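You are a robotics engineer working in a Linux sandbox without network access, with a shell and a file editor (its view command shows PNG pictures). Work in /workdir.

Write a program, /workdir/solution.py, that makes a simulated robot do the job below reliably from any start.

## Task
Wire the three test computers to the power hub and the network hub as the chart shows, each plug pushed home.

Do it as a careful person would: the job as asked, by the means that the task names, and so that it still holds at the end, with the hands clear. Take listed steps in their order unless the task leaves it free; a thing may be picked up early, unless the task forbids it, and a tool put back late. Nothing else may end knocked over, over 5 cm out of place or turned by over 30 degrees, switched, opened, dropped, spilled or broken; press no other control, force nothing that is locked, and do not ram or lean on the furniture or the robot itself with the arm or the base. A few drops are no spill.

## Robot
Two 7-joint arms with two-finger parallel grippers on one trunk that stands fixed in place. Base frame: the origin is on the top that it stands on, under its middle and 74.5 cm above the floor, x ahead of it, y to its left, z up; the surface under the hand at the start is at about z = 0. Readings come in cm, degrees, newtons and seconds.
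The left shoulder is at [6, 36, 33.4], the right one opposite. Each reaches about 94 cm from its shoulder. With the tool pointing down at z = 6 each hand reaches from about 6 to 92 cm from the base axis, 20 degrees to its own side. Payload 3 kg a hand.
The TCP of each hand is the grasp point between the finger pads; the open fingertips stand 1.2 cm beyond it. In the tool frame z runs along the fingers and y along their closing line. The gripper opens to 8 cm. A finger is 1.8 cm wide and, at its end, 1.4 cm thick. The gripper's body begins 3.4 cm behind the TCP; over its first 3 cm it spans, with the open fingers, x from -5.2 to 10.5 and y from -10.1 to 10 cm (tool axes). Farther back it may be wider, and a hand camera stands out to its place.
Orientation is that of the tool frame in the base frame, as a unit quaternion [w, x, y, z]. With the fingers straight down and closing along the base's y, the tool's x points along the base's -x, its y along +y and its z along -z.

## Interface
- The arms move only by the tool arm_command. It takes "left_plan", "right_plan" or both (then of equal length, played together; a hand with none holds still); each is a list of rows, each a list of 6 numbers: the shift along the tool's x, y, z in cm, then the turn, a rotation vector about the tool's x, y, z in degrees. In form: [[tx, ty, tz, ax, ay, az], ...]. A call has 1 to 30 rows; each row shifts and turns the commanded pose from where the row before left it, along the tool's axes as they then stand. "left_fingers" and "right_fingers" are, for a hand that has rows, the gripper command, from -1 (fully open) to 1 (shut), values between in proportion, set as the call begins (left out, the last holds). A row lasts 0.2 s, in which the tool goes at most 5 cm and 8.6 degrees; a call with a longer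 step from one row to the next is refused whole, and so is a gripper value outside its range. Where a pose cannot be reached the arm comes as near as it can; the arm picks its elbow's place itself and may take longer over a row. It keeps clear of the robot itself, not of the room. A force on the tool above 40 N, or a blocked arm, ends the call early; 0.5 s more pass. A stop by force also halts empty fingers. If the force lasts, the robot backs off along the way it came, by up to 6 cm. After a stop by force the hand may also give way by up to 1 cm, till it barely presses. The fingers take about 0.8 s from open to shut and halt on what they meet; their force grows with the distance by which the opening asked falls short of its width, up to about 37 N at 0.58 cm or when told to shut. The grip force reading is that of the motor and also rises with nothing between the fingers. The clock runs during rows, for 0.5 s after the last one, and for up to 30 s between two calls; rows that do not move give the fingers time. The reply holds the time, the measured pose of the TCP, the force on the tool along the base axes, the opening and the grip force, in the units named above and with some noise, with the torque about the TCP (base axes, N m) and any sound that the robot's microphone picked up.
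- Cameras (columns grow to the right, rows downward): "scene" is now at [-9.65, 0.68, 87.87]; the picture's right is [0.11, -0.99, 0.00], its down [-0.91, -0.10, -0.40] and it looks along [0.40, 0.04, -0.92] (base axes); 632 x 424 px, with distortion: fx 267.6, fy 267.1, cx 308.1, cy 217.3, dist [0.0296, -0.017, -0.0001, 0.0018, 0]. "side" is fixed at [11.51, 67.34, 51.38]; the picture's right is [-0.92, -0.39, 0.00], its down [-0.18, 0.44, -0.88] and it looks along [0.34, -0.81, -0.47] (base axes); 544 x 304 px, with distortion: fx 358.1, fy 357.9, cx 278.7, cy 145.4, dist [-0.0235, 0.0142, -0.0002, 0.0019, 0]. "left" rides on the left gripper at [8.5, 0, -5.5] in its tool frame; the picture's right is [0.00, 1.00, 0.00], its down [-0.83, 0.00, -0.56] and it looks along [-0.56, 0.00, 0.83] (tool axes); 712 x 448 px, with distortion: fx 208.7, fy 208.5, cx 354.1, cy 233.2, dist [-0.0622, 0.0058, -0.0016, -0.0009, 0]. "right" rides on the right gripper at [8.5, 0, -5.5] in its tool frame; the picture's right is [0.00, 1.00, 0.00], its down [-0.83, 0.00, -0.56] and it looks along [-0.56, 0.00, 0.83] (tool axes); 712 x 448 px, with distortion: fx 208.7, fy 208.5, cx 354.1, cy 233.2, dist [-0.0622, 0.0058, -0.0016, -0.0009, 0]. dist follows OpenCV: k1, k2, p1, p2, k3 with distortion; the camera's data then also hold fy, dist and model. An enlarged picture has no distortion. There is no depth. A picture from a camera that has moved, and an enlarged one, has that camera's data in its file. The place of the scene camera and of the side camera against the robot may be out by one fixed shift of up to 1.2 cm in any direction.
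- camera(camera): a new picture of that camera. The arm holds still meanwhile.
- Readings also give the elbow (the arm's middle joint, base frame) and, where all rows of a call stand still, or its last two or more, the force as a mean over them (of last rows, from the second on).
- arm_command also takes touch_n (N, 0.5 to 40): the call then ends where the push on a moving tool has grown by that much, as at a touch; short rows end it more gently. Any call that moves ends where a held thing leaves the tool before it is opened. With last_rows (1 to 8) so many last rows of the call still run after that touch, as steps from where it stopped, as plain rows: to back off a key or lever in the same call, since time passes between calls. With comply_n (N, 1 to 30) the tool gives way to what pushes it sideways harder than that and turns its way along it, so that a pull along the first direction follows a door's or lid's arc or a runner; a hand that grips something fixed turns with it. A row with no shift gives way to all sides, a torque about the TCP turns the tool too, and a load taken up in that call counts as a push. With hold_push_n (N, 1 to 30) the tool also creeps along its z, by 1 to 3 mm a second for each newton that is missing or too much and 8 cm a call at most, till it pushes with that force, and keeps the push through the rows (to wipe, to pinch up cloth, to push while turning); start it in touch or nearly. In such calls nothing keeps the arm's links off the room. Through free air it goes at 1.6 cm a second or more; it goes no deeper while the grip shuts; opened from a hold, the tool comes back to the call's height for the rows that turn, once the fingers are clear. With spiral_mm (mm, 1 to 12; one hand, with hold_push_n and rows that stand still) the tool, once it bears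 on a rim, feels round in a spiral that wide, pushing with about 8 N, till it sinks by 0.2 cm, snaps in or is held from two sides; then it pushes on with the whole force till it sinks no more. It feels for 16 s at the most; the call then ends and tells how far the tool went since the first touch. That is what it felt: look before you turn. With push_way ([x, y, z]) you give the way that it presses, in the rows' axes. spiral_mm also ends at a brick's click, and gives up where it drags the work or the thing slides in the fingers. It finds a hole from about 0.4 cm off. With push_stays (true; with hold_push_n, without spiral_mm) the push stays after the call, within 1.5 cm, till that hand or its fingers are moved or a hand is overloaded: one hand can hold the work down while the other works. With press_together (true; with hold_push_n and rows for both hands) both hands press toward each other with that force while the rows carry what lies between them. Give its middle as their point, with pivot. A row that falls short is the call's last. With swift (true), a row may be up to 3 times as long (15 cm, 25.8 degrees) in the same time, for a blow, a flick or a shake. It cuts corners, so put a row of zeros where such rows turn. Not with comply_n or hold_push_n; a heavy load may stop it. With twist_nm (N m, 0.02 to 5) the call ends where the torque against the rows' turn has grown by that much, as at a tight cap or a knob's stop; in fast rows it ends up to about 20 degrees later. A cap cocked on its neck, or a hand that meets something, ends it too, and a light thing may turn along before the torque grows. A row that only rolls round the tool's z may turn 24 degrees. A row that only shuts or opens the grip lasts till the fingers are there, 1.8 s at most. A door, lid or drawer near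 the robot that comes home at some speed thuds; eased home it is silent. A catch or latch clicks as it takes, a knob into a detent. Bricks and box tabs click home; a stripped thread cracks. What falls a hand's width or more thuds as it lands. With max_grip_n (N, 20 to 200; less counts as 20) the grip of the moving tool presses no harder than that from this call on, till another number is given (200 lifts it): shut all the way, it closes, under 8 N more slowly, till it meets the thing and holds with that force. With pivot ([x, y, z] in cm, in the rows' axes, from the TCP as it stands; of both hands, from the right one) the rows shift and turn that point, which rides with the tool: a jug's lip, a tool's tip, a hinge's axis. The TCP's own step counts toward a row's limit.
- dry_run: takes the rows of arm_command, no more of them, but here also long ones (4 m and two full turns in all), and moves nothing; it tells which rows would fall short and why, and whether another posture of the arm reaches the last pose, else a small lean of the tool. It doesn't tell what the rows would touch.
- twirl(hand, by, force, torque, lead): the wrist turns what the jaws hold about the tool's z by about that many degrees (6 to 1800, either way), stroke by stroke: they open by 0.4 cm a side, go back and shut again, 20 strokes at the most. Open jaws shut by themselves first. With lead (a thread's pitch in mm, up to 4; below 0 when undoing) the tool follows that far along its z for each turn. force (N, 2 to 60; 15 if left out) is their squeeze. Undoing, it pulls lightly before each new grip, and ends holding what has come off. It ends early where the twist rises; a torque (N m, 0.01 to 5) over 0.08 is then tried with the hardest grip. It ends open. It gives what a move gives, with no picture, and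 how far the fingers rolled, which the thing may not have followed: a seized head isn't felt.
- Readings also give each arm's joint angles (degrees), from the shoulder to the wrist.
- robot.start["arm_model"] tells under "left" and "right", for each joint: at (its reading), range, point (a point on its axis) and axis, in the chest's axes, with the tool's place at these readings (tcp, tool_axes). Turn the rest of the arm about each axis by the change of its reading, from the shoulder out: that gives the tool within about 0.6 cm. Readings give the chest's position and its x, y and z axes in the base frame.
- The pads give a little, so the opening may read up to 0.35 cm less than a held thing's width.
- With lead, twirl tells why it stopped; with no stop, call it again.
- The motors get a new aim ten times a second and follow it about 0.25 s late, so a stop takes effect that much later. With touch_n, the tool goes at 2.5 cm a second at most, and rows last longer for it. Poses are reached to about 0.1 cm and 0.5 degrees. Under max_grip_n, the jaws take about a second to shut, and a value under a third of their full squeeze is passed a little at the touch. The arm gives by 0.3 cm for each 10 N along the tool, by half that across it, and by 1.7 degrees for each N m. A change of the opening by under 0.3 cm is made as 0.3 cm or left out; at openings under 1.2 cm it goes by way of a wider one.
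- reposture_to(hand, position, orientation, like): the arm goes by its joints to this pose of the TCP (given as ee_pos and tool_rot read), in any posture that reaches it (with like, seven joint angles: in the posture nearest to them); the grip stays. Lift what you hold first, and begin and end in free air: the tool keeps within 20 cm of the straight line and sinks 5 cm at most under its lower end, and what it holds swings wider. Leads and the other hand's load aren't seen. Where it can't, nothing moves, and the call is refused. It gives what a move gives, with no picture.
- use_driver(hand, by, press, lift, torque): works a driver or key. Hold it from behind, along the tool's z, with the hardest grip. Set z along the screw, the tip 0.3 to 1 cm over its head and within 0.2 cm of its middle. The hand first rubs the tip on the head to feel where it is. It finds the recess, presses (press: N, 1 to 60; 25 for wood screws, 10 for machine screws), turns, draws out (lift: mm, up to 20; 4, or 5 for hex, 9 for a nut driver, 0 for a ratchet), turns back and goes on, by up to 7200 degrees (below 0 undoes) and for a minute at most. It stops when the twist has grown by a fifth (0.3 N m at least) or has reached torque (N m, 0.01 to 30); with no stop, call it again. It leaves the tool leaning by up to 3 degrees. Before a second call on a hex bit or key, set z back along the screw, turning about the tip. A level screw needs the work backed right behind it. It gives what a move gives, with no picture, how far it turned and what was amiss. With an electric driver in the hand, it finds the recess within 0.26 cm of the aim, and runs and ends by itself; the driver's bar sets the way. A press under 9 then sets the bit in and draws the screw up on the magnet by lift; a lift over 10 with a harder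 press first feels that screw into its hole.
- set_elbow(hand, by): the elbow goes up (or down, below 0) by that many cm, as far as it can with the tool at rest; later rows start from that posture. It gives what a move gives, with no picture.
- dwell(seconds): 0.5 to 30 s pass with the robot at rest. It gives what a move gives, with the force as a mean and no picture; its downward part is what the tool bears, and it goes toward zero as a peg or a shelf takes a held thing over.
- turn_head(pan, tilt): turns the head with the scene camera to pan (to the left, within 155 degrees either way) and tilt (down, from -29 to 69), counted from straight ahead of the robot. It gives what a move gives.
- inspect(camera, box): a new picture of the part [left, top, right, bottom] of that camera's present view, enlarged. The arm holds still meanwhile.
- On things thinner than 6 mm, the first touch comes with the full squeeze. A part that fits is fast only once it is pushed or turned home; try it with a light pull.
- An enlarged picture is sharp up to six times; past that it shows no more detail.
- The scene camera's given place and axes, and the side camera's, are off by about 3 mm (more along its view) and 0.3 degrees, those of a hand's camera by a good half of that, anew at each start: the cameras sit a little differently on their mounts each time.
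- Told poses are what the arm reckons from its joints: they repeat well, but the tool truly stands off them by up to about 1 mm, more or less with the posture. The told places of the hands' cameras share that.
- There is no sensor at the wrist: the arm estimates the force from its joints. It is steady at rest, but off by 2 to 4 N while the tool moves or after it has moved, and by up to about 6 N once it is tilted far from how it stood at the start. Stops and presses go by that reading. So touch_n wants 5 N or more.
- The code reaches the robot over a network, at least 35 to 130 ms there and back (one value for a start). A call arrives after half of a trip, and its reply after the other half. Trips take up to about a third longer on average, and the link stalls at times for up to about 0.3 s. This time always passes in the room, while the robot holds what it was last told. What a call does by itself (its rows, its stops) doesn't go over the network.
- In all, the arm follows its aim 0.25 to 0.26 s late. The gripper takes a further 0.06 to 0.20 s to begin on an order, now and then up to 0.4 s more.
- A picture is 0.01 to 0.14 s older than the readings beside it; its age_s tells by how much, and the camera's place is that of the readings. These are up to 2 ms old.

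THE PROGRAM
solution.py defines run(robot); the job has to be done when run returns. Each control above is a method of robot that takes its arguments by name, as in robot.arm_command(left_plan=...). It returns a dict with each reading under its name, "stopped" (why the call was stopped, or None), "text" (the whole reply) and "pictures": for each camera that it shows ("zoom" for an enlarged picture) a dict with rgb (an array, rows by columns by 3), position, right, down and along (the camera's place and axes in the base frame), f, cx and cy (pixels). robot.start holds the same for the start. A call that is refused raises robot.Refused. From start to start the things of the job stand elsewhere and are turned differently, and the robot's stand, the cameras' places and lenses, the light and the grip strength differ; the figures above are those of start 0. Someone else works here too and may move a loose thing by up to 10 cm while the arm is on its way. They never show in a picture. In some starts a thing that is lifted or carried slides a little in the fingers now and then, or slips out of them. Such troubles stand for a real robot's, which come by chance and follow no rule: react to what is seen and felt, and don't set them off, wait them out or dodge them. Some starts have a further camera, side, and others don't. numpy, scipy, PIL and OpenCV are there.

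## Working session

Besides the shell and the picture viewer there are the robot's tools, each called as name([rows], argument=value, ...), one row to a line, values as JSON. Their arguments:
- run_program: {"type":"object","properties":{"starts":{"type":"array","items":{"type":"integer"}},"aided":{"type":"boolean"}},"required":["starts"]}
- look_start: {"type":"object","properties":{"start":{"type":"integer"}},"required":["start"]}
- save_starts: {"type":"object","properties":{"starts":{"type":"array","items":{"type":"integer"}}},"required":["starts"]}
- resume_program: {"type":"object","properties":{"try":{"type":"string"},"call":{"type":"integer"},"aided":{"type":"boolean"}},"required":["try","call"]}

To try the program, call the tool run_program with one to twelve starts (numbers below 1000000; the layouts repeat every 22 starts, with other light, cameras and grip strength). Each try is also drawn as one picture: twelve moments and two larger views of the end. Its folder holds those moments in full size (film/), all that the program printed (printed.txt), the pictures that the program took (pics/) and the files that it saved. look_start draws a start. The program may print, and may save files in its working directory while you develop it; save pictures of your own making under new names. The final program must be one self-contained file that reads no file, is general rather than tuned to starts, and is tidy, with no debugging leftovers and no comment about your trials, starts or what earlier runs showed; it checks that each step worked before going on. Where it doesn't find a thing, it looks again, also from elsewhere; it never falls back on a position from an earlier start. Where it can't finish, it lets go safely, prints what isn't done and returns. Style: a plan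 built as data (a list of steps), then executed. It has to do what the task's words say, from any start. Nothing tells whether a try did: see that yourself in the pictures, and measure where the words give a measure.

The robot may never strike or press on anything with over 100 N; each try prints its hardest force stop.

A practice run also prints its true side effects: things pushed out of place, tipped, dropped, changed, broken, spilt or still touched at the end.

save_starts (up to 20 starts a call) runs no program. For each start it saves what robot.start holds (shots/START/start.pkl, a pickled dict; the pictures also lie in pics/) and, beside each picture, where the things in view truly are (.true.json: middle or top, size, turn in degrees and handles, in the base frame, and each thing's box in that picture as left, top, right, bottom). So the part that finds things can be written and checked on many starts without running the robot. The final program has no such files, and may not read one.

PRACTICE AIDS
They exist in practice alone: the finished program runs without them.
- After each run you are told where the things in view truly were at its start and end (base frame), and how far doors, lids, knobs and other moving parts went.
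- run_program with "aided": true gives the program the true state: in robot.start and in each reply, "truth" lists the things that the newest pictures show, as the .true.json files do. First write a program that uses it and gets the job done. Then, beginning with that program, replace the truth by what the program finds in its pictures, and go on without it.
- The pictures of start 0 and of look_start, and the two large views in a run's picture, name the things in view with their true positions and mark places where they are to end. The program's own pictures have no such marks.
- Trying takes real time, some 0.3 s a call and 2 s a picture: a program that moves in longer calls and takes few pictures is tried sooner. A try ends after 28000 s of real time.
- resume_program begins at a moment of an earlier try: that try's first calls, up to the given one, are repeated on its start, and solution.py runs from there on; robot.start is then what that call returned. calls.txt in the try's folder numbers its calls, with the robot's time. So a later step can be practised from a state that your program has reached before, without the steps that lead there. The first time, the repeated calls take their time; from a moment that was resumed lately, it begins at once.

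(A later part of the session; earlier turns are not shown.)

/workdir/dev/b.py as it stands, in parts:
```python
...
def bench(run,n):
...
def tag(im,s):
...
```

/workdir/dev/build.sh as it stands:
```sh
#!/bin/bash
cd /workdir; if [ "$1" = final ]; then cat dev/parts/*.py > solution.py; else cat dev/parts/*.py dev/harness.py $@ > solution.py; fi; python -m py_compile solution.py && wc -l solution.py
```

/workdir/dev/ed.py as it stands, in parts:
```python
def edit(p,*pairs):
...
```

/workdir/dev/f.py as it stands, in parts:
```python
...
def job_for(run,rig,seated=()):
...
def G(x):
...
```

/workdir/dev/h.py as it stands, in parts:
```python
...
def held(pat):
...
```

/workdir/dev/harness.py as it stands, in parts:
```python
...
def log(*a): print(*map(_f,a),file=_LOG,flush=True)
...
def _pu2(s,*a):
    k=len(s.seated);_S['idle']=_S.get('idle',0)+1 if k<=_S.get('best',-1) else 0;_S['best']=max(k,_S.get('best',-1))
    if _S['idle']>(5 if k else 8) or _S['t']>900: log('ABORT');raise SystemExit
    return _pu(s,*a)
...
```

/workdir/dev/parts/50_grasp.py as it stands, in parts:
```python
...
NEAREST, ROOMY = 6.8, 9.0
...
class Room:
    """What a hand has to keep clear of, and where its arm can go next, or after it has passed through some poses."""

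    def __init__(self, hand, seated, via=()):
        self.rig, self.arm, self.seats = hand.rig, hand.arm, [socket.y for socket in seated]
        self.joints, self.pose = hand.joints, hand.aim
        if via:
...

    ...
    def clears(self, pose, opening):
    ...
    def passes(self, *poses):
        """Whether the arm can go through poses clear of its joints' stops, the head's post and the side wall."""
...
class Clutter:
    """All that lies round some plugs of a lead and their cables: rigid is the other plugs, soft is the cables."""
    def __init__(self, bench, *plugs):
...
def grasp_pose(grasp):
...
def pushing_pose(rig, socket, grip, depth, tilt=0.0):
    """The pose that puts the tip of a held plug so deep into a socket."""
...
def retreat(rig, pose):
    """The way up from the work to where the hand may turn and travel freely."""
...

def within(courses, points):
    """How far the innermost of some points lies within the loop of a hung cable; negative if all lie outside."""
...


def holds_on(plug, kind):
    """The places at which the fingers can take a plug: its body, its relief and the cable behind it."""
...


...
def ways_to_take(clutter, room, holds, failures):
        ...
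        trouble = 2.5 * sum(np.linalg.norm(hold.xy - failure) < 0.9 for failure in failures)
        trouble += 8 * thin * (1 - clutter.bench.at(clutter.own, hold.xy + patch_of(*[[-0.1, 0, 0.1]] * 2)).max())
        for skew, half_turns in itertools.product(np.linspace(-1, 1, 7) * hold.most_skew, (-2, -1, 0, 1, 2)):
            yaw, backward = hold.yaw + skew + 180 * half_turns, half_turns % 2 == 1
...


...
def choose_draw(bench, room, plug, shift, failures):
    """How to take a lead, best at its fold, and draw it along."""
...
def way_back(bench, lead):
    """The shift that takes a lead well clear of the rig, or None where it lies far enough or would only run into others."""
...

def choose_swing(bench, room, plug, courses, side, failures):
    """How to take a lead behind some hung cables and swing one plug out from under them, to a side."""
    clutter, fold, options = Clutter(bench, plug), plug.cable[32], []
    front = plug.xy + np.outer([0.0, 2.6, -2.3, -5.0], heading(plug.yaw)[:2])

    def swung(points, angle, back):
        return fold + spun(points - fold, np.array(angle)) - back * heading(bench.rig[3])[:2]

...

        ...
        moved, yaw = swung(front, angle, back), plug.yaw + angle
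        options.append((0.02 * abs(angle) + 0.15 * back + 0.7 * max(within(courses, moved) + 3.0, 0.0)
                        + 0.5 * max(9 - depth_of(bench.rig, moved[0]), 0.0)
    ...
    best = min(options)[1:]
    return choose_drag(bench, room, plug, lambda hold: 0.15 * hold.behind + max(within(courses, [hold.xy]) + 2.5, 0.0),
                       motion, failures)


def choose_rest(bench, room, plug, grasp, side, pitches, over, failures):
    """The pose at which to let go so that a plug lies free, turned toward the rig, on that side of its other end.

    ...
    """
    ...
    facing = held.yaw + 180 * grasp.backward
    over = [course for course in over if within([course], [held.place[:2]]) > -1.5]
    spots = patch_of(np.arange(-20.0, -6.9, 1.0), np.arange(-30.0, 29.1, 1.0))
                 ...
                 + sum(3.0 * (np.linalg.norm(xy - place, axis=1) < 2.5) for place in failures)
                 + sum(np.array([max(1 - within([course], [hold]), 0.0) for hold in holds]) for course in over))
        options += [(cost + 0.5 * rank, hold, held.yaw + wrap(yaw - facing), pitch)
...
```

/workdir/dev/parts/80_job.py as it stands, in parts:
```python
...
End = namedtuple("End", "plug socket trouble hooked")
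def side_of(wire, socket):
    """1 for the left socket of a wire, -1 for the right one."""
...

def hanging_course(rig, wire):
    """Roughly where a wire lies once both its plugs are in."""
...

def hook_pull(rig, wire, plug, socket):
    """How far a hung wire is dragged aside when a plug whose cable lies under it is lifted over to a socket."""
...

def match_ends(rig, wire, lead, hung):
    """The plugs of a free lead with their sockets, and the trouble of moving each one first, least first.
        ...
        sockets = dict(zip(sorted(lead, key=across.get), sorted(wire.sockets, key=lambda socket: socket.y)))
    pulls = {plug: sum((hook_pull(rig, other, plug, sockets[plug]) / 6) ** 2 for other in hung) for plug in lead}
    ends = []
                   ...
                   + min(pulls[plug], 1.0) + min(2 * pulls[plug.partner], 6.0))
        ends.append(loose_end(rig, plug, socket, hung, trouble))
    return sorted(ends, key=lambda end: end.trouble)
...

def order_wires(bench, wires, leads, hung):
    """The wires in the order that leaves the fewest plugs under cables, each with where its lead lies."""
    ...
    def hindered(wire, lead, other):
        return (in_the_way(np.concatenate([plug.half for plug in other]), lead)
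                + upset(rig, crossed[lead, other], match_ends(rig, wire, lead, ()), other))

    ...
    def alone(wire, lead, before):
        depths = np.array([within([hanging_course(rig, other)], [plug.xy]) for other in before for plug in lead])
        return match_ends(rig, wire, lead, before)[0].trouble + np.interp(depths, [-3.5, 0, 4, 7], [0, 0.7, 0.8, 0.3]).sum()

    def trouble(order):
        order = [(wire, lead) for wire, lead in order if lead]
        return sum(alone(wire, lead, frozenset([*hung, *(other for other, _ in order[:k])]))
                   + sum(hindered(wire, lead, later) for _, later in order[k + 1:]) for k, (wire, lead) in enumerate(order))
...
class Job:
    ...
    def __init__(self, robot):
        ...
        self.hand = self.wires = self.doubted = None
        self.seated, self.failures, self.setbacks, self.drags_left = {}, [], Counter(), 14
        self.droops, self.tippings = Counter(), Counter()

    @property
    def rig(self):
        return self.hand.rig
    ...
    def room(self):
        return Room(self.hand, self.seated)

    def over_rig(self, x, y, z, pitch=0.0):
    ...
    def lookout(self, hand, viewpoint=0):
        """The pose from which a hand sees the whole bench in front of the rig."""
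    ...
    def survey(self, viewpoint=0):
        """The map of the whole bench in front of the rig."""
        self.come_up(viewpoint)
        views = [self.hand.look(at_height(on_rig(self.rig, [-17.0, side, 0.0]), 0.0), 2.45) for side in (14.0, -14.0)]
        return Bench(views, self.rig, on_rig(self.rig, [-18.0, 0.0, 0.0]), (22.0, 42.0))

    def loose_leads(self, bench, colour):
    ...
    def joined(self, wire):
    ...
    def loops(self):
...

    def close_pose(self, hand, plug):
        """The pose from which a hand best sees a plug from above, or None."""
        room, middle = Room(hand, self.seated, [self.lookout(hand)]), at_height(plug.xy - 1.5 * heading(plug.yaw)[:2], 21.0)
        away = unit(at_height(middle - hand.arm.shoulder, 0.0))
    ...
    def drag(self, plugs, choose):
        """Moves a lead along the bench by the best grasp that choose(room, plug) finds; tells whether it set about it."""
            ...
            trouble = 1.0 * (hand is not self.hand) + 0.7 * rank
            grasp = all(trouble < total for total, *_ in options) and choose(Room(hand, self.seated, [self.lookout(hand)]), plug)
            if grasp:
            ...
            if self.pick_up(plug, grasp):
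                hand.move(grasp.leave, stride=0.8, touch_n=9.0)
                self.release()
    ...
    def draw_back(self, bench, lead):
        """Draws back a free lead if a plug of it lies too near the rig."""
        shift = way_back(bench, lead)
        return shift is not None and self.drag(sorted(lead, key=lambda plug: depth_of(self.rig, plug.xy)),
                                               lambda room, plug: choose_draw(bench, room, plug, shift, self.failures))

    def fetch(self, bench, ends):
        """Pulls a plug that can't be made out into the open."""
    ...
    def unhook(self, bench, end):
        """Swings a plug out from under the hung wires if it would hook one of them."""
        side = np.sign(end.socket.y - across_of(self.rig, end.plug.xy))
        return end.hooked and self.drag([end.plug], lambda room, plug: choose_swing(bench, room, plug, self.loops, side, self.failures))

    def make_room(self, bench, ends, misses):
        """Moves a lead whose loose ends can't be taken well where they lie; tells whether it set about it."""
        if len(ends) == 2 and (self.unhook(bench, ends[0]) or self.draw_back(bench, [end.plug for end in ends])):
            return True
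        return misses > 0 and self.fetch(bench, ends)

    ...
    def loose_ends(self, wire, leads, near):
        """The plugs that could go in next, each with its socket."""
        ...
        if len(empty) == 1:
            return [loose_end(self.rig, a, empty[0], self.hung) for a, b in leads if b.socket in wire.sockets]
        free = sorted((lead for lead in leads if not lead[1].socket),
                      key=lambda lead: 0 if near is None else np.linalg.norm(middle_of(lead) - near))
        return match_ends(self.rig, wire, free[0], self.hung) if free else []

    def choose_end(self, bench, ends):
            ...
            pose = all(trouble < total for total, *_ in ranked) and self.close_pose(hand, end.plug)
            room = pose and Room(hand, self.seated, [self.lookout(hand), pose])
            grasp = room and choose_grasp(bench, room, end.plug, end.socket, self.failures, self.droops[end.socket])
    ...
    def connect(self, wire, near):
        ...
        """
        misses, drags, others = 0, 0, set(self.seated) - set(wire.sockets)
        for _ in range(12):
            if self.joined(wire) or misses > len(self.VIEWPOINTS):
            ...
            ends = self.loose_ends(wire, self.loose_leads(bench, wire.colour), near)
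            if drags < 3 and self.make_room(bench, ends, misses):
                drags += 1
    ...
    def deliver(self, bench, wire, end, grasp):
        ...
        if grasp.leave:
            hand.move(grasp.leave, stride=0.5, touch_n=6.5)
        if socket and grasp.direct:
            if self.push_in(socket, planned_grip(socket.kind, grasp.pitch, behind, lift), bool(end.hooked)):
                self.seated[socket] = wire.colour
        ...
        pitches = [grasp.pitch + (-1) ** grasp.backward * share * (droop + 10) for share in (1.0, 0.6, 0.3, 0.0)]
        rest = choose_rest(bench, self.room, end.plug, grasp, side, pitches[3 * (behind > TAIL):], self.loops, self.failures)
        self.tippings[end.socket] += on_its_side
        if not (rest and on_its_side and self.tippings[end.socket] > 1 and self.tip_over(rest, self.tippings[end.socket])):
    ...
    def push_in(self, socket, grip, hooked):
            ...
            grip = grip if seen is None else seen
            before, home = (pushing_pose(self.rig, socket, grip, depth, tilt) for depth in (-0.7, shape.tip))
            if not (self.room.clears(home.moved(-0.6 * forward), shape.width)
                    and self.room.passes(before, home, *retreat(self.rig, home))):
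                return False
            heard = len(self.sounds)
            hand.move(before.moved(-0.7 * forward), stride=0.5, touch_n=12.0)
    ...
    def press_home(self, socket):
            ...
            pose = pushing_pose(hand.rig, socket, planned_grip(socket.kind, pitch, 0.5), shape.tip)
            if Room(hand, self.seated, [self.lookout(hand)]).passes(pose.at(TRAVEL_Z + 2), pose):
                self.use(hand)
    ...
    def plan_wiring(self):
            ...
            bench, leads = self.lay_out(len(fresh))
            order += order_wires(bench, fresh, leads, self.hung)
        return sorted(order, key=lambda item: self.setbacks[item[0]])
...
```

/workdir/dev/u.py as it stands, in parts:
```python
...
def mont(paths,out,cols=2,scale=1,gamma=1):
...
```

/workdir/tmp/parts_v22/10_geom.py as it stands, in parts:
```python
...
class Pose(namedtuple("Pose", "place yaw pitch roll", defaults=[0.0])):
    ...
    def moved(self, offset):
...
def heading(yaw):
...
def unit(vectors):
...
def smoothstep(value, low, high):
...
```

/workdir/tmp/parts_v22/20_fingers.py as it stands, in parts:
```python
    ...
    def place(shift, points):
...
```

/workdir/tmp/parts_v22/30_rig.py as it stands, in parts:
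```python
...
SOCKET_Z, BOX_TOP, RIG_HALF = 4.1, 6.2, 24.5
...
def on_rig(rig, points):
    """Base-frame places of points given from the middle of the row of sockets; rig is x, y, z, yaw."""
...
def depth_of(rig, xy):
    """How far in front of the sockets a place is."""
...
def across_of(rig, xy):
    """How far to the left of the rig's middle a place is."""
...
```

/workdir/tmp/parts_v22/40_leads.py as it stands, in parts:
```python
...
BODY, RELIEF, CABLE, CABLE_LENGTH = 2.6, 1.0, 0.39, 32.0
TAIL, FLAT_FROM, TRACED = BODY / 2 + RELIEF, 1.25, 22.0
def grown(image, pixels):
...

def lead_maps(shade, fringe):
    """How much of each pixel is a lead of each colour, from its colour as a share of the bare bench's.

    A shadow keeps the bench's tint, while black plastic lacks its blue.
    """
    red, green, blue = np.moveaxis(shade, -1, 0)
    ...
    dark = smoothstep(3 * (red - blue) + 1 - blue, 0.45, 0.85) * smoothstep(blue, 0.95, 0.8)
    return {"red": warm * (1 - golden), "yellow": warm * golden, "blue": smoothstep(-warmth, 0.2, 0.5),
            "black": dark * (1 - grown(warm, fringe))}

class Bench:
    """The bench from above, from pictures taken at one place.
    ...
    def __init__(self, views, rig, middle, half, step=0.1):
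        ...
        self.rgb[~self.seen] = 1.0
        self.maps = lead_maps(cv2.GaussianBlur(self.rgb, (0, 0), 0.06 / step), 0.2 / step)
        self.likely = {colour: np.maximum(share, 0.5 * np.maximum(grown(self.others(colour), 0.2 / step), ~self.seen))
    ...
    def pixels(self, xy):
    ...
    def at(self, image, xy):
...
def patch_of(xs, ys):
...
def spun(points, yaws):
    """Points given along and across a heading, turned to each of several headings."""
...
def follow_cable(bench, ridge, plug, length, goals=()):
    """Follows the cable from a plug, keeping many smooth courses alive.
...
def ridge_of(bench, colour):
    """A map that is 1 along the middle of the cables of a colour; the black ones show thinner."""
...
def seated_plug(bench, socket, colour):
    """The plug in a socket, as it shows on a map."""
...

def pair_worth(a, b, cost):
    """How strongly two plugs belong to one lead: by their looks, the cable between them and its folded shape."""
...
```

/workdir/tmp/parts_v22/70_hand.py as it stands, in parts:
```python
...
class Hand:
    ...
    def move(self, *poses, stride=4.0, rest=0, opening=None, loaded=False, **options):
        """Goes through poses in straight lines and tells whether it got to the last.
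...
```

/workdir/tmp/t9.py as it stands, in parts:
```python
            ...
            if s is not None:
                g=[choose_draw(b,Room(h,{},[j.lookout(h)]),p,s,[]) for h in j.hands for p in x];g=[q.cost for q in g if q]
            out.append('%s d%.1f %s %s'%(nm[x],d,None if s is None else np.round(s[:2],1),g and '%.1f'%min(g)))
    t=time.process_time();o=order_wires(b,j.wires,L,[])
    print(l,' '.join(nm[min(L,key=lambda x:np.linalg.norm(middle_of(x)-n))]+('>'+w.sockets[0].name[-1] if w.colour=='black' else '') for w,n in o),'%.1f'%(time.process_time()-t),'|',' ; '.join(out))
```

View /workdir/tmp/a.png

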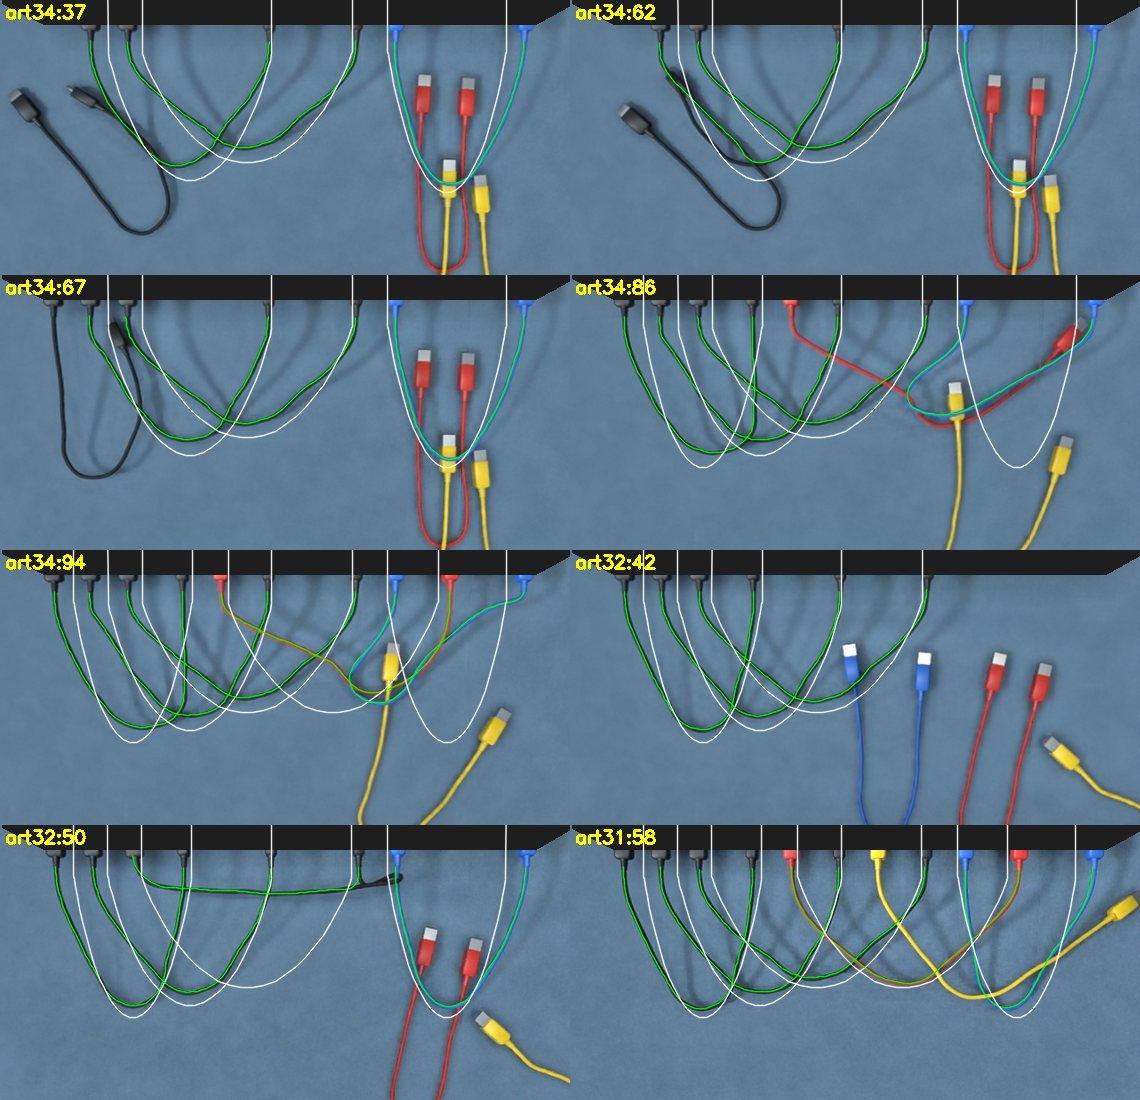

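```bash
cd /workdir; cat > tmp/t12.py <<'EOF'
import sys;sys.path.insert(0,'/workdir/dev')
from f import *
import glob
def rn(l): return glob.glob(f'/workdir/runs/02[23]_start{66+l}')[0].split('/')[-1]
for l in range(22):
    b=bench(rn(l),1);m=b.maps['yellow'];sh=cv2.GaussianBlur(b.rgb,(0,0),0.6)
    T=cv2.erode((m>0.5).astype(np.uint8),np.ones((5,5)))>0
    t=T.copy();t[:,160:]=0;y=T.copy();y[:,:400]=0
    c=np.nonzero(t)[1]
    print(l,t.sum(),c.size and (np.round(42-c.min()/10,1),np.round(42-c.max()/10,1)),np.round(np.percentile(sh[t],[10,50,90],axis=0)[:,[0,1,2]],2).tolist() if t.any() else None,np.round(np.percentile(sh[y],[5,50],axis=0),2).tolist())
EOF
python tmp/t12.py | sed 's/np.float64//g'
```

```text
0 2812 ((33.0), (32.4)) [[1.65, 1.12, 0.43], [1.87, 1.32, 0.61], [2.04, 1.48, 0.77]] [[2.04, 1.35, 0.26], [2.58, 1.69, 0.37]]
1 2727 ((34.7), (32.4)) [[1.82, 1.26, 0.54], [1.91, 1.34, 0.63], [1.98, 1.42, 0.74]] [[1.85, 1.22, 0.25], [2.57, 1.67, 0.38]]
2 2216 ((34.1), (31.9)) [[1.53, 1.04, 0.39], [1.85, 1.3, 0.59], [2.01, 1.45, 0.75]] [[1.81, 1.19, 0.24], [2.5, 1.61, 0.34]]
3 2621 ((32.9), (32.1)) [[1.7, 1.15, 0.46], [1.88, 1.32, 0.6], [2.03, 1.45, 0.73]] [[1.57, 1.04, 0.2], [2.56, 1.66, 0.35]]
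4 2198 ((33.5), (31.3)) [[1.77, 1.25, 0.5], [1.86, 1.32, 0.63], [1.97, 1.44, 0.77]] [[1.79, 1.18, 0.26], [2.5, 1.64, 0.36]]
5 2600 ((32.8), (32.2)) [[1.69, 1.17, 0.49], [1.82, 1.29, 0.62], [1.94, 1.4, 0.75]] [[2.18, 1.42, 0.25], [2.57, 1.69, 0.35]]
6 2419 ((32.2), (31.6)) [[1.8, 1.24, 0.49], [1.91, 1.36, 0.64], [1.99, 1.44, 0.74]] [[1.86, 1.22, 0.22], [2.58, 1.67, 0.32]]
7 2481 ((34.4), (32.0)) [[1.78, 1.25, 0.51], [1.89, 1.33, 0.63], [2.02, 1.47, 0.79]] [[1.89, 1.23, 0.23], [2.59, 1.69, 0.37]]
8 2016 ((33.9), (31.7)) [[1.66, 1.1, 0.37], [1.92, 1.37, 0.63], [2.02, 1.45, 0.71]] [[2.24, 1.48, 0.23], [2.65, 1.73, 0.32]]
9 2475 ((32.3), (31.4)) [[1.79, 1.26, 0.55], [1.87, 1.32, 0.62], [1.95, 1.41, 0.73]] [[1.61, 1.06, 0.2], [2.54, 1.65, 0.35]]
10 2361 ((34.8), (32.5)) [[1.54, 1.04, 0.37], [1.86, 1.31, 0.6], [2.01, 1.45, 0.74]] [[1.81, 1.2, 0.24], [2.57, 1.67, 0.37]]
11 2536 ((33.0), (30.7)) [[1.51, 1.02, 0.38], [1.86, 1.31, 0.61], [1.98, 1.43, 0.73]] [[1.93, 1.27, 0.25], [2.52, 1.64, 0.33]]
12 2601 ((32.3), (31.6)) [[1.81, 1.28, 0.55], [1.9, 1.33, 0.61], [1.97, 1.42, 0.69]] [[1.64, 1.05, 0.17], [2.5, 1.67, 0.33]]
13 2723 ((33.8), (31.5)) [[1.8, 1.26, 0.52], [1.9, 1.35, 0.62], [1.96, 1.42, 0.71]] [[1.79, 1.17, 0.17], [2.57, 1.68, 0.35]]
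14 2425 ((31.7), (31.1)) [[1.62, 1.11, 0.43], [1.88, 1.33, 0.61], [2.0, 1.45, 0.75]] [[2.0, 1.3, 0.25], [2.56, 1.65, 0.32]]
15 2451 ((33.4), (31.3)) [[1.54, 1.06, 0.4], [1.85, 1.32, 0.62], [1.99, 1.44, 0.76]] [[1.81, 1.2, 0.22], [2.52, 1.64, 0.33]]
16 2531 ((33.2), (32.6)) [[1.85, 1.28, 0.53], [1.91, 1.34, 0.61], [1.98, 1.43, 0.72]] [[2.2, 1.42, 0.25], [2.66, 1.73, 0.32]]
17 2574 ((32.1), (31.5)) [[1.63, 1.11, 0.43], [1.84, 1.3, 0.62], [1.99, 1.45, 0.77]] [[1.75, 1.15, 0.21], [2.52, 1.64, 0.33]]
18 2680 ((34.1), (32.0)) [[1.82, 1.26, 0.54], [1.87, 1.3, 0.62], [1.97, 1.4, 0.72]] [[2.09, 1.29, 0.24], [2.76, 1.74, 0.35]]
19 2382 ((33.3), (32.6)) [[1.81, 1.27, 0.54], [1.88, 1.32, 0.61], [1.96, 1.41, 0.71]] [[1.83, 1.19, 0.24], [2.56, 1.67, 0.36]]
20 2514 ((33.7), (31.5)) [[1.61, 1.1, 0.44], [1.84, 1.3, 0.62], [1.97, 1.42, 0.75]] [[1.74, 1.14, 0.23], [2.52, 1.65, 0.38]]
21 2475 ((35.0), (32.7)) [[1.48, 1.02, 0.39], [1.8, 1.29, 0.62], [1.97, 1.43, 0.77]] [[1.8, 1.19, 0.25], [2.49, 1.65, 0.37]]
```

```bash
cd /workdir; cat > tmp/e.py <<'EOF'
from ed import edit
edit('parts/40_leads.py',
('''def lead_maps(shade, fringe):
    """How much of each pixel is a lead of each colour, from its colour as a share of the bare bench's.

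    A shadow keeps the bench's tint, while black plastic lacks its blue.
    """''','''def lead_maps(shade, step):
    """How much of each pixel is a lead of each colour, from its colour as a share of the bare bench's.

    A shadow keeps the bench's tint, while black plastic lacks its blue. Marking tape is a pale, wide, straight band.
    """'''),
('''    return {"red": warm * (1 - golden), "yellow": warm * golden, "blue": smoothstep(-warmth, 0.2, 0.5),
            "black": dark * (1 - grown(warm, fringe))}''',
'''    pale = np.uint8((warm * (blue > 0.45) > 0.5) | (dark * (1 - warm) > 0.3))
    pale = cv2.morphologyEx(pale, cv2.MORPH_CLOSE, np.ones((int(0.6 / step) | 1, 1)))
    tape = grown(cv2.morphologyEx(pale, cv2.MORPH_OPEN, np.ones((int(6 / step) | 1, int(0.6 / step) | 1))), 0.3 / step)
    return {"red": warm * (1 - golden), "yellow": warm * golden * (1 - tape), "blue": smoothstep(-warmth, 0.2, 0.5),
            "black": dark * (1 - grown(warm, 0.2 / step))}'''),
('0.06 / step), 0.2 / step)','0.06 / step), step)'),
('''def pair_worth(a, b, cost):''','''def closed_loop(rig, wire, course):
    """The outline that a wire along a course encloses together with the rig."""
    first, last = on_rig(rig, [[5.0, socket.y, 0.0] for socket in wire.sockets])[:, :2]
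    return np.array([first, *course, last])


def likely_loop(rig, wire):
    """Roughly where a wire will hang once both its plugs are in."""
    a, b = (socket.y for socket in wire.sockets)
    across = np.cos(np.linspace(0, np.pi, 60))
    depth = BODY + RELIEF + np.sqrt((0.45 * CABLE_LENGTH) ** 2 - ((a - b) / 2) ** 2) * (1 - across ** 2) ** 0.85
    local = np.stack([-depth, (a + b) / 2 + (a - b) / 2 * across, 0 * depth], 1)
    return closed_loop(rig, wire, on_rig(rig, local)[:, :2])


def traced_loop(bench, wire):
    """Where a wire with both plugs in hangs; it sags from the height of its sockets to the bench."""
    ridge, (a, b) = ridge_of(bench, wire.colour), (seated_plug(bench, socket, wire.colour) for socket in wire.sockets)
    cost, course = follow_cable(bench, ridge, a, CABLE_LENGTH + 4, [b])[1][b]
    back_cost, back_course = follow_cable(bench, ridge, b, CABLE_LENGTH + 4, [a])[1][a]
    if min(cost, back_cost) > 2 * TRACED:
        return likely_loop(bench.rig, wire)
    course, eye = course if cost < back_cost else back_course[::-1], bench.eye
    above = (SOCKET_Z - bench.HEIGHT) * np.cos(np.linspace(0, np.pi, len(course))) ** 2
    return closed_loop(bench.rig, wire, course + (eye[:2] - course) * (above / (eye[2] - bench.HEIGHT))[:, None])


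def within(loops, points):
    """How far the innermost of some points lies within one of some loops; negative if all lie outside."""
    return max((cv2.pointPolygonTest(np.float32(loop), (float(x), float(y)), True) for loop in loops for x, y in points),
               default=-np.inf)


def pair_worth(a, b, cost):'''),
)
edit('parts/50_grasp.py',
('''    def __init__(self, hand, seated, via=()):
        self.rig, self.arm, self.seats = hand.rig, hand.arm, [socket.y for socket in seated]
''','''    def __init__(self, hand, seated, loops, via=()):
        self.rig, self.arm = hand.rig, hand.arm
        self.seats, self.loops = [socket.y for socket in seated], list(loops.values())
'''),
(('def within(courses','def holds_on('),''),
('''        trouble += 8 * thin * (1 - clutter.bench.at(clutter.own, hold.xy + patch_of(*[[-0.1, 0, 0.1]] * 2)).max())
''','''        if thin:
            trouble += 8 * (1 - clutter.bench.at(clutter.own, hold.xy + patch_of(*[[-0.1, 0, 0.1]] * 2)).max())
            trouble += 6 * sum(smoothstep(abs(within([loop], [hold.xy])), 2.2, 1.0) for loop in room.loops)
'''),
('''def choose_swing(bench, room, plug, courses, side, failures):
    """How to take a lead behind some hung cables and swing one plug out from under them, to a side."""
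    clutter, fold, options = Clutter(bench, plug), plug.cable[32], []
''','''def choose_swing(bench, room, plug, side, failures):
    """How to take a lead behind the hung wires and get one plug out from under them: back, and to a side."""
    clutter, fold, options = Clutter(bench, plug), plug.cable[32], []
'''),
('''        return fold + spun(points - fold, np.array(angle)) - back * heading(bench.rig[3])[:2]''',
'''        return fold + spun(points - fold + back * unit(plug.cable[14] - plug.xy), np.array(angle))'''),
('max(within(courses, moved) + 3.0, 0.0)','max(within(room.loops, moved) + 3.0, 0.0)'),
('max(within(courses, [hold.xy]) + 2.5, 0.0)','max(within(room.loops, [hold.xy]) + 2.5, 0.0)'),
('def choose_rest(bench, room, plug, grasp, side, pitches, over, failures):','def choose_rest(bench, room, plug, grasp, side, pitches, failures):'),
('over = [course for course in over if within([course], [held.place[:2]]) > -1.5]','over = [loop for loop in room.loops if within([loop], [held.place[:2]]) > -1.5]'),
('max(1 - within([course], [hold]), 0.0) for hold in holds]) for course in over))','max(1 - within([loop], [hold]), 0.0) for hold in holds]) for loop in over))'),
)
edit('parts/80_job.py',
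(('def hanging_course(','def match_ends('),'''def hook_pulls(rig, loops, wire, plug, socket):
    """How far each hung wire is dragged aside when a plug whose cable lies under it is lifted over to a socket.

    It counts for more where the plug's cable will bend away from the pull, since the hook then can't slide off.
    """
    y, pulls = across_of(rig, plug.xy), []
    for other, loop in loops.items():
        low, high = sorted(end.y for end in other.sockets)
        leftward = (socket.y - (low if y < low else high)) * (y <= high)
        rightward = ((high if y > high else low) - socket.y) * (y >= low)
        stuck = (rightward if side_of(wire, socket) > 0 else leftward) > 0
        under = smoothstep(within([loop], [plug.xy, *plug.cable[:13:3]]), -1.5, -0.3)
        pulls.append(under * (max(leftward, rightward, 0.0) + 4.0 * stuck))
    return np.array(pulls)


def loose_end(rig, loops, wire, plug, socket, trouble=0.0):
    """A plug with its socket, and whether it would hook a hung wire badly on its way there."""
    return End(plug, socket, trouble, bool((hook_pulls(rig, loops, wire, plug, socket) > 4.5).any()))


'''),
('def match_ends(rig, wire, lead, hung):','def match_ends(rig, loops, wire, lead):'),
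('''{plug: sum((hook_pull(rig, other, plug, sockets[plug]) / 6) ** 2 for other in hung) for plug in lead}''',
 '''{plug: ((hook_pulls(rig, loops, wire, plug, sockets[plug]) / 6) ** 2).sum() for plug in lead}'''),
('loose_end(rig, plug, socket, hung, trouble)','loose_end(rig, loops, wire, plug, socket, trouble)'),
('def order_wires(bench, wires, leads, hung):','def order_wires(bench, hung, wires, leads):'),
('match_ends(rig, wire, lead, ())','match_ends(rig, {}, wire, lead)'),
('''        depths = np.array([within([hanging_course(rig, other)], [plug.xy]) for other in before for plug in lead])
        return match_ends(rig, wire, lead, before)[0].trouble''','''        loops = {**hung, **{other: likely_loop(rig, other) for other in before}}
        depths = [within([loop], [plug.xy]) for loop in loops.values() for plug in lead]
        return match_ends(rig, loops, wire, lead)[0].trouble'''),
('frozenset([*hung, *(other for other, _ in order[:k])])','frozenset(other for other, _ in order[:k])'),
('self.seated, self.failures, self.setbacks, self.drags_left = {}, [], Counter(), 14\n        self.droops, self.tippings = Counter(), Counter()',
 'self.seated, self.loops, self.failures, self.drags_left = {}, {}, [], 18\n        self.setbacks, self.droops, self.tippings = Counter(), Counter(), Counter()'),
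('''        return Room(self.hand, self.seated)
''','''        return Room(self.hand, self.seated, self.loops)

    def room_for(self, hand, *poses):
        """The room of either hand, once it has gone to its lookout and on through some poses."""
        return Room(hand, self.seated, self.loops, [self.lookout(hand), *poses])
'''),
('''        """The map of the whole bench in front of the rig."""''','''        """The map of the whole bench in front of the rig; notes where the joined wires hang."""'''),
('''        return Bench(views, self.rig, on_rig(self.rig, [-18.0, 0.0, 0.0]), (22.0, 42.0))
''','''        bench = Bench(views, self.rig, on_rig(self.rig, [-18.0, 0.0, 0.0]), (22.0, 42.0))
        self.loops = {wire: traced_loop(bench, wire) for wire in self.wires if self.joined(wire)}
        return bench
'''),
(('''    @property
    def hung(self):''','    def close_pose('),''),
('Room(hand, self.seated, [self.lookout(hand)]), at_height','self.room_for(hand), at_height'),
('choose(Room(hand, self.seated, [self.lookout(hand)]), plug)','choose(self.room_for(hand), plug)'),
('hand.move(grasp.leave, stride=0.8, touch_n=9.0)','hand.move(grasp.leave, stride=0.5, touch_n=6.5)'),
(('''        shift = way_back(bench, lead)''','    def fetch('),'''        shift, near = way_back(bench, lead), [plug for plug in lead if depth_of(self.rig, plug.xy) <= NEAREST]
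        return shift is not None and self.drag(sorted(near, key=lambda plug: depth_of(self.rig, plug.xy)),
                                               lambda room, plug: choose_draw(bench, room, plug, shift, self.failures))

'''),
('choose_swing(bench, room, plug, self.loops, side, self.failures)','choose_swing(bench, room, plug, side, self.failures)'),
('''        if len(ends) == 2 and (self.unhook(bench, ends[0]) or self.draw_back(bench, [end.plug for end in ends])):
            return True
        return misses > 0 and self.fetch(bench, ends)''','''        return (ends and self.unhook(bench, ends[0]) or len(ends) == 2 and self.draw_back(bench, [end.plug for end in ends])
                or misses > 0 and self.fetch(bench, ends))'''),
('loose_end(self.rig, a, empty[0], self.hung)','loose_end(self.rig, self.loops, wire, a, empty[0])'),
('match_ends(self.rig, wire, free[0], self.hung)','match_ends(self.rig, self.loops, wire, free[0])'),
('room = pose and Room(hand, self.seated, [self.lookout(hand), pose])','room = pose and self.room_for(hand, pose)'),
('bool(end.hooked)):','end.hooked):'),
('self.loops, self.failures)\n        self.tippings','self.failures)\n        self.tippings'),
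('if Room(hand, self.seated, [self.lookout(hand)]).passes(','if self.room_for(hand).passes('),
('order_wires(bench, fresh, leads, self.hung)','order_wires(bench, self.loops, fresh, leads)'),
('''            before, home = (pushing_pose(self.rig, socket, grip, depth, tilt) for depth in (-0.7, shape.tip))
            if not (self.room.clears(home.moved(-0.6 * forward), shape.width)
                    and self.room.passes(before, home, *retreat(self.rig, home))):
                return False
''','''            for lean in (tilt, tilt - 3.0, tilt + 3.0):
                before, home = (pushing_pose(self.rig, socket, grip, depth, lean) for depth in (-0.7, shape.tip))
                if (self.room.clears(home.moved(-0.6 * forward), shape.width)
                        and self.room.passes(before, home, *retreat(self.rig, home))):
                    break
            else:
                return False
'''),
('''        misses, drags, others = 0, 0, set(self.seated) - set(wire.sockets)
        for _ in range(12):''','''        misses, drags, others = 0, 0, set(self.seated) - set(wire.sockets)
        for _ in range(14):'''),
('if drags < 3 and self.make_room','if drags < 2 + 2 * len(self.seated.keys() & wire.sockets) + bool(misses) and self.make_room'),
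)
edit('harness.py',("_S['t']>900","_S['t']>1500"),
)
EOF
cd dev; PYTHONPATH=. python ../tmp/e.py; ./build.sh; cd ..; sed -i 's/Room(h,{},\[j.lookout(h)\])/j.room_for(h)/; s/order_wires(b,j.wires,L,\[\])/order_wires(b,{},j.wires,L)/' tmp/t9.py;  python tmp/t9.py $(seq 0 21) | cut -d'|' -f1; python tmp/t12.py | cut -d' ' -f1,2 | tr '\n' ';'; grep -n "hung" dev/parts/80_job.py | head -20
```

```text
2112 solution.py
0 254;1 0;2 386;3 177;4 0;5 0;6 194;7 0;8 472;9 0;10 501;11 403;12 0;13 0;14 258;15 528;16 124;17 243;18 0;19 0;20 232;21 337;14:    """How far each hung wire is dragged aside when a plug whose cable lies under it is lifted over to a socket.
30:    """A plug with its socket, and whether it would hook a hung wire badly on its way there."""
72:def order_wires(bench, hung, wires, leads):
83:        loops = {**hung, **{other: likely_loop(rig, other) for other in before}}
291:        """Swings a plug out from under the hung wires if it would hook one of them."""Traceback (most recent call last):
  File "/workdir/tmp/t9.py", line 18, in <module>
    print(l,' '.join(nm[min(L,key=lambda x:np.linalg.norm(middle_of(x)-n))]+('>'+w.sockets[0].name[-1] if w.colour=='black' else '') for w,n in o),'%.1f'%(time.process_time()-t),'|',' ; '.join(out))
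            ~~~~~~~~^^^^^^^^^^^^^^^^^^^^^^^^^^^^^^^^^^^^^^^^^^^^^^^^^^^^^^^^^^^^^^^^^^^^^^^^^^^^^^^^^^^^^^^^^^^^^^^^^^^^^^^^^^^^^^^^^^^^^^^^^^^^^^
  File "/workdir/tmp/t9.py", line 18, in <genexpr>
    print(l,' '.join(nm[min(L,key=lambda x:np.linalg.norm(middle_of(x)-n))]+('>'+w.sockets[0].name[-1] if w.colour=='black' else '') for w,n in o),'%.1f'%(time.process_time()-t),'|',' ; '.join(out))
                        ~~~^^^^^^^^^^^^^^^^^^^^^^^^^^^^^^^^^^^^^^^^^^^^^^^
  File "/workdir/tmp/t9.py", line 18, in <lambda>
    print(l,' '.join(nm[min(L,key=lambda x:np.linalg.norm(middle_of(x)-n))]+('>'+w.sockets[0].name[-1] if w.colour=='black' else '') for w,n in o),'%.1f'%(time.process_time()-t),'|',' ; '.join(out))
                                                          ~~~~~~~~~~~~^~
TypeError: unsupported operand type(s) for -: 'float' and 'NoneType'
```

```bash
cd /workdir; python tmp/t3.py $(seq 0 21) | tr '\n' ';'; cat > tmp/t13.py <<'EOF'
import sys;sys.path.insert(0,'/workdir/dev')
from f import *
import glob
def rn(l): return glob.glob(f'/workdir/runs/02[23]_start{66+l}')[0].split('/')[-1]
mont([tag(cv2.cvtColor(np.uint8(255*bench(rn(int(l)),1).maps['yellow'][::2,::2]),cv2.COLOR_GRAY2BGR),l) for l in sys.argv[1:]],'/workdir/tmp/a.png',3)
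EOF
python tmp/t13.py 0 2 5 8 10 15; sed -n 1,40p dev/v1.py
```

```text
0 [3, 1, 1, 0];1 [3, 1, 1, 1];2 [3, 1, 1, 1];3 [3, 1, 1, 1];4 [3, 1, 1, 1];5 [3, 1, 1, 1];6 [3, 1, 1, 1];7 [3, 1, 1, 1];8 [3, 1, 1, 1];9 [3, 1, 1, 1];10 [3, 1, 1, 1];11 [3, 1, 1, 1];12 [3, 1, 1, 1];13 [3, 1, 1, 1];14 [3, 1, 1, 1];15 [3, 1, 1, 1];16 [3, 1, 1, 1];17 [3, 1, 1, 1];18 [3, 1, 1, 1];19 [3, 1, 1, 1];20 [3, 1, 1, 1];21 [3, 1, 1, 0];import sys,time;sys.path.insert(0,'dev')
from t import *
def show(b,plugs=(),paths=()):
    im=np.zeros((*b.seen.shape,3),np.float32)+40*b.seen[...,None]
    for c,col in (('black',(200,200,200)),('red',(0,0,215)),('yellow',(0,200,200)),('blue',(215,80,0))): im+=b.maps[c][...,None]*np.array(col)
    im=np.clip(im,0,255).astype(np.uint8)
    for p in paths: cv2.polylines(im,[(b.pixels(p)*16).astype(np.int32)],False,tuple(int(x) for x in np.random.randint(0,160,3)),1,cv2.LINE_AA,4)
    for p in plugs:
        a,c=b.pixels(p.xy),b.pixels(p.xy+2.4*heading(p.yaw)[:2])
        cv2.arrowedLine(im,tuple(a.astype(int)),tuple(c.astype(int)),(0,255,0),1,cv2.LINE_AA)
        cv2.putText(im,'%.2f/%.1f'%(p.score,p.width),tuple((c+[-25,-4]).astype(int)),0,0.35,(255,0,255),1)
    return im
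if __name__=='__main__':
    ims=[]
    for i in (1,3,5,9,12):
        o=views(i);rig=o['rig'];t=time.time()
        b=Bench([o['over19'],o['over-19']],rig,on_rig(rig,[-16,0,0]),(19,40));t1=time.time()
        P=[p for c in ('black',)+COLOURS for p in find_plugs(b,c,10 if c=='black' else 4)];t2=time.time()
        B=[p for p in P if p.colour=='black'];r=ridge_of(b,'black');paths=[]
        for p in B[:6]:
            _,arr=follow_cable(b,r,p,35,[q for q in B if q is not p])
            best=sorted(arr.items(),key=lambda e:e[1][0])[:2];paths.append(best[0][1][1])
            print(i,B.index(p),p.xy,[(B.index(g),round(c,1),len(pp)/2) for g,(c,pp) in best])
        print(round(t1-t,1),round(t2-t1,1),round(time.time()-t2,1))
        ims.append(show(b,P,paths))
    mont(ims,'tmp/a.png',2)
```

View /workdir/tmp/a.png

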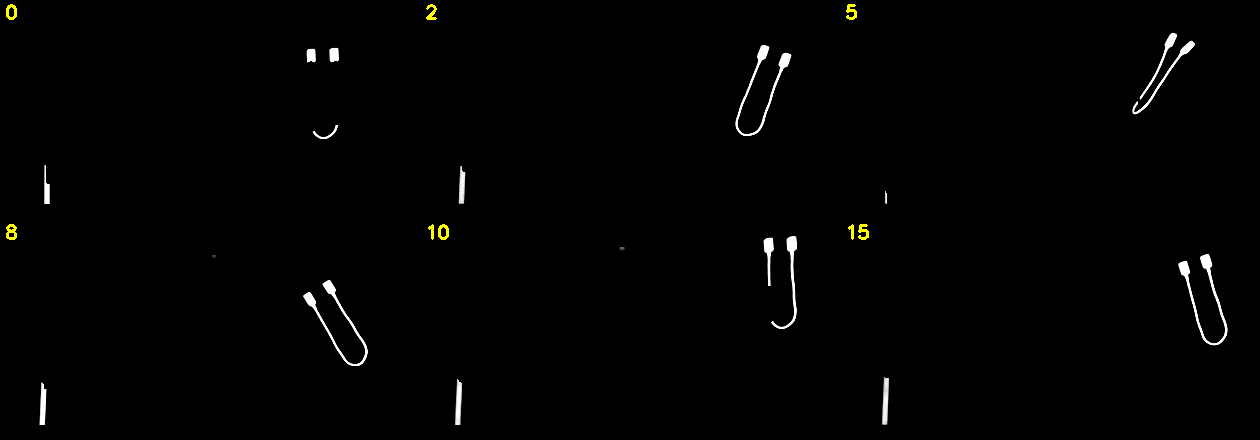

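```bash
cd /workdir; cat > tmp/e.py <<'EOF'
from ed import edit
edit('parts/40_leads.py',
(''' Marking tape is a pale, wide, straight band.''',''),
(('    pale = np.uint8(','    return {"red"'),''),
('warm * golden * (1 - tape)','warm * golden'),
)
EOF
cd dev; PYTHONPATH=. python ../tmp/e.py; ./build.sh; cd ..; python tmp/t9.py $(seq 0 21) | cut -d'|' -f1; cat > tmp/t14.py <<'EOF'
import sys;sys.path.insert(0,'/workdir/dev')
from f import *
def seated_at(run,n):
    S=[]
    for l in open(f'/workdir/runs/{run}/log.txt'):
        if re.search(r'loose_leads B0*%d '%n,l): break
        m=re.search(r'push_in (.*) -> True',l)
        if m: S.append(m[1])
    return S
def state(a):
    run,n,k=a.split(':');n=int(n);b=bench(run,n);S=seated_at(run,n);j=job_for(run,b.rig)
    j.seated={s:w.colour for w in j.wires for s in w.sockets if s.name in S}
    j.loops={w:traced_loop(b,w) for w in j.wires if j.joined(w)}
    return b,j,j.wires[int(k)]
if __name__=='__main__':
  ims=[]
  for a in sys.argv[1:]:
    b,j,w=state(a)
    im=np.clip(b.rgb*np.array([95,125,150]),0,255).astype(np.uint8)[...,::-1].copy();im[~b.seen]=30
    for lp in j.loops.values(): cv2.polylines(im,[np.int32(b.pixels(lp))],False,(255,255,255),1,cv2.LINE_AA)
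    ends=j.loose_ends(w,j.loose_leads(b,w.colour),None);e=ends[0]
    print(a,[(x.socket.name,round(x.trouble,1),x.hooked) for x in ends])
    if e.hooked:
        for h in j.hands:
            g=choose_swing(b,j.room_for(h),e.plug,np.sign(e.socket.y-across_of(b.rig,e.plug.xy)),[]);print('  ',h.name,G(g),g and np.round(g.leave.place,1),g and round(g.leave.yaw))
            if g: cv2.arrowedLine(im,*(tuple(np.int32(b.pixels(p.place[:2]))) for p in (grasp_pose(g),g.leave)),(0,255,0),2,cv2.LINE_AA)
    ims.append(tag(im[25:330,130:700].copy(),a[-10:]))
  mont(ims,'/workdir/tmp/a.png',2)
EOF
python tmp/t14.py 027_start34:37:0 027_start34:81:3 027_start32:46:5 027_start32:50:3 027_start31:43:3 026_start35:63:3
```

```text
2109 solution.py
0 K2>1 blu K3>3 K1>2 red yel 0.3 
1 red blu K3>3 K2>2 K1>1 yel 0.5 
2 K2>1 blu K3>3 K1>2 red yel 0.3 
3 blu K3>3 K2>2 red yel K1>1 0.4 
4 K2>1 blu K3>3 K1>2 red yel 0.3 
5 K3>3 K2>2 K1>1 yel blu red 0.5 
6 K3>2 red blu yel K2>3 K1>1 0.4 
7 red blu K3>3 K2>2 K1>1 yel 0.3 
8 K2>2 K1>1 K3>3 red yel blu 0.3 
9 K2>1 blu K3>3 K1>2 red yel 0.3 
10 K3>2 blu K2>3 red K1>1 yel 0.4 
11 K3>3 K2>2 K1>1 red blu yel 0.5 
12 blu K3>3 K2>2 K1>1 red yel 0.5 
13 K2>1 blu K3>3 K1>2 red yel 0.3 
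14 K2>1 K3>3 K1>2 blu yel red 0.4 
15 blu K3>3 K2>2 K1>1 red yel 0.4 
16 K2>1 red blu K3>3 K1>2 yel 0.4 
17 blu K3>3 K2>2 K1>1 red yel 0.3 
18 blu K3>3 red yel K2>2 K1>1 0.5 
19 K2>1 blu K3>3 K1>2 red yel 0.3 
20 red blu K3>3 K2>2 K1>1 yel 0.4 
21 blu K3>3 K2>2 K1>1 red yel 0.4 
027_start34:37:0 [('red 5 V', np.float64(1.0), True), ('POWER 1', np.float64(6.7), False)]
   right G([ 27.7 -19.7   1.5] y12 p-16 r0 o2.0 b13.3 c2.6) leave [ 27.7 -19.7   1.7] 12
   left G([ 27.3 -19.7   1.4] y12 p4 r0 o2.0 b13.3 c2.2) leave [ 27.3 -19.7   1.6] 12
027_start34:81:3 [('red NET', np.float64(1.2), True), ('NETWORK 1', np.float64(8.3), False)]
   right None None None
   left None None None
027_start32:46:5 [('blue NET', 0.0, True)]
   right None None None
   left G([ 28.4 -13.7   1.5] y51 p-10 r0 o2.4 b6.8 c1.6) leave [ 25.  -21.    1.7] 51
027_start32:50:3 [('red NET', np.float64(1.2), True), ('NETWORK 1', np.float64(9.4), False)]
   right G([ 23.  -19.    1.6] y-16 p-30 r-0 o2.0 b6.8 c1.7) leave [ 22.1 -14.5   1.8] 8
   left G([ 22.4 -18.8   1.4] y-16 p4 r-0 o2.0 b6.8 c1.0) leave [ 21.5 -14.6   1.6] 8
027_start31:43:3 [('red NET', np.float64(1.1), True), ('NETWORK 1', np.float64(6.9), False)]
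   right G([ 32.2 -19.3   1.5] y-32 p-10 r-0 o2.0 b5.3 c1.1) leave [ 28.8 -16.4   1.7] -26
   left G([ 32.9 -19.7   1.4] y-32 p4 r-0 o2.0 b4.3 c0.6) leave [ 29.5 -16.8   1.6] -26
026_start35:63:3 [('red NET', np.float64(1.1), True), ('NETWORK 1', np.float64(9.8), False)]
   right None None None
   left G([ 27.  -25.9   1.4] y-9 p-4 r-0 o2.0 b4.3 c0.9) leave [ 23.3 -23.1   1.6] 15
```

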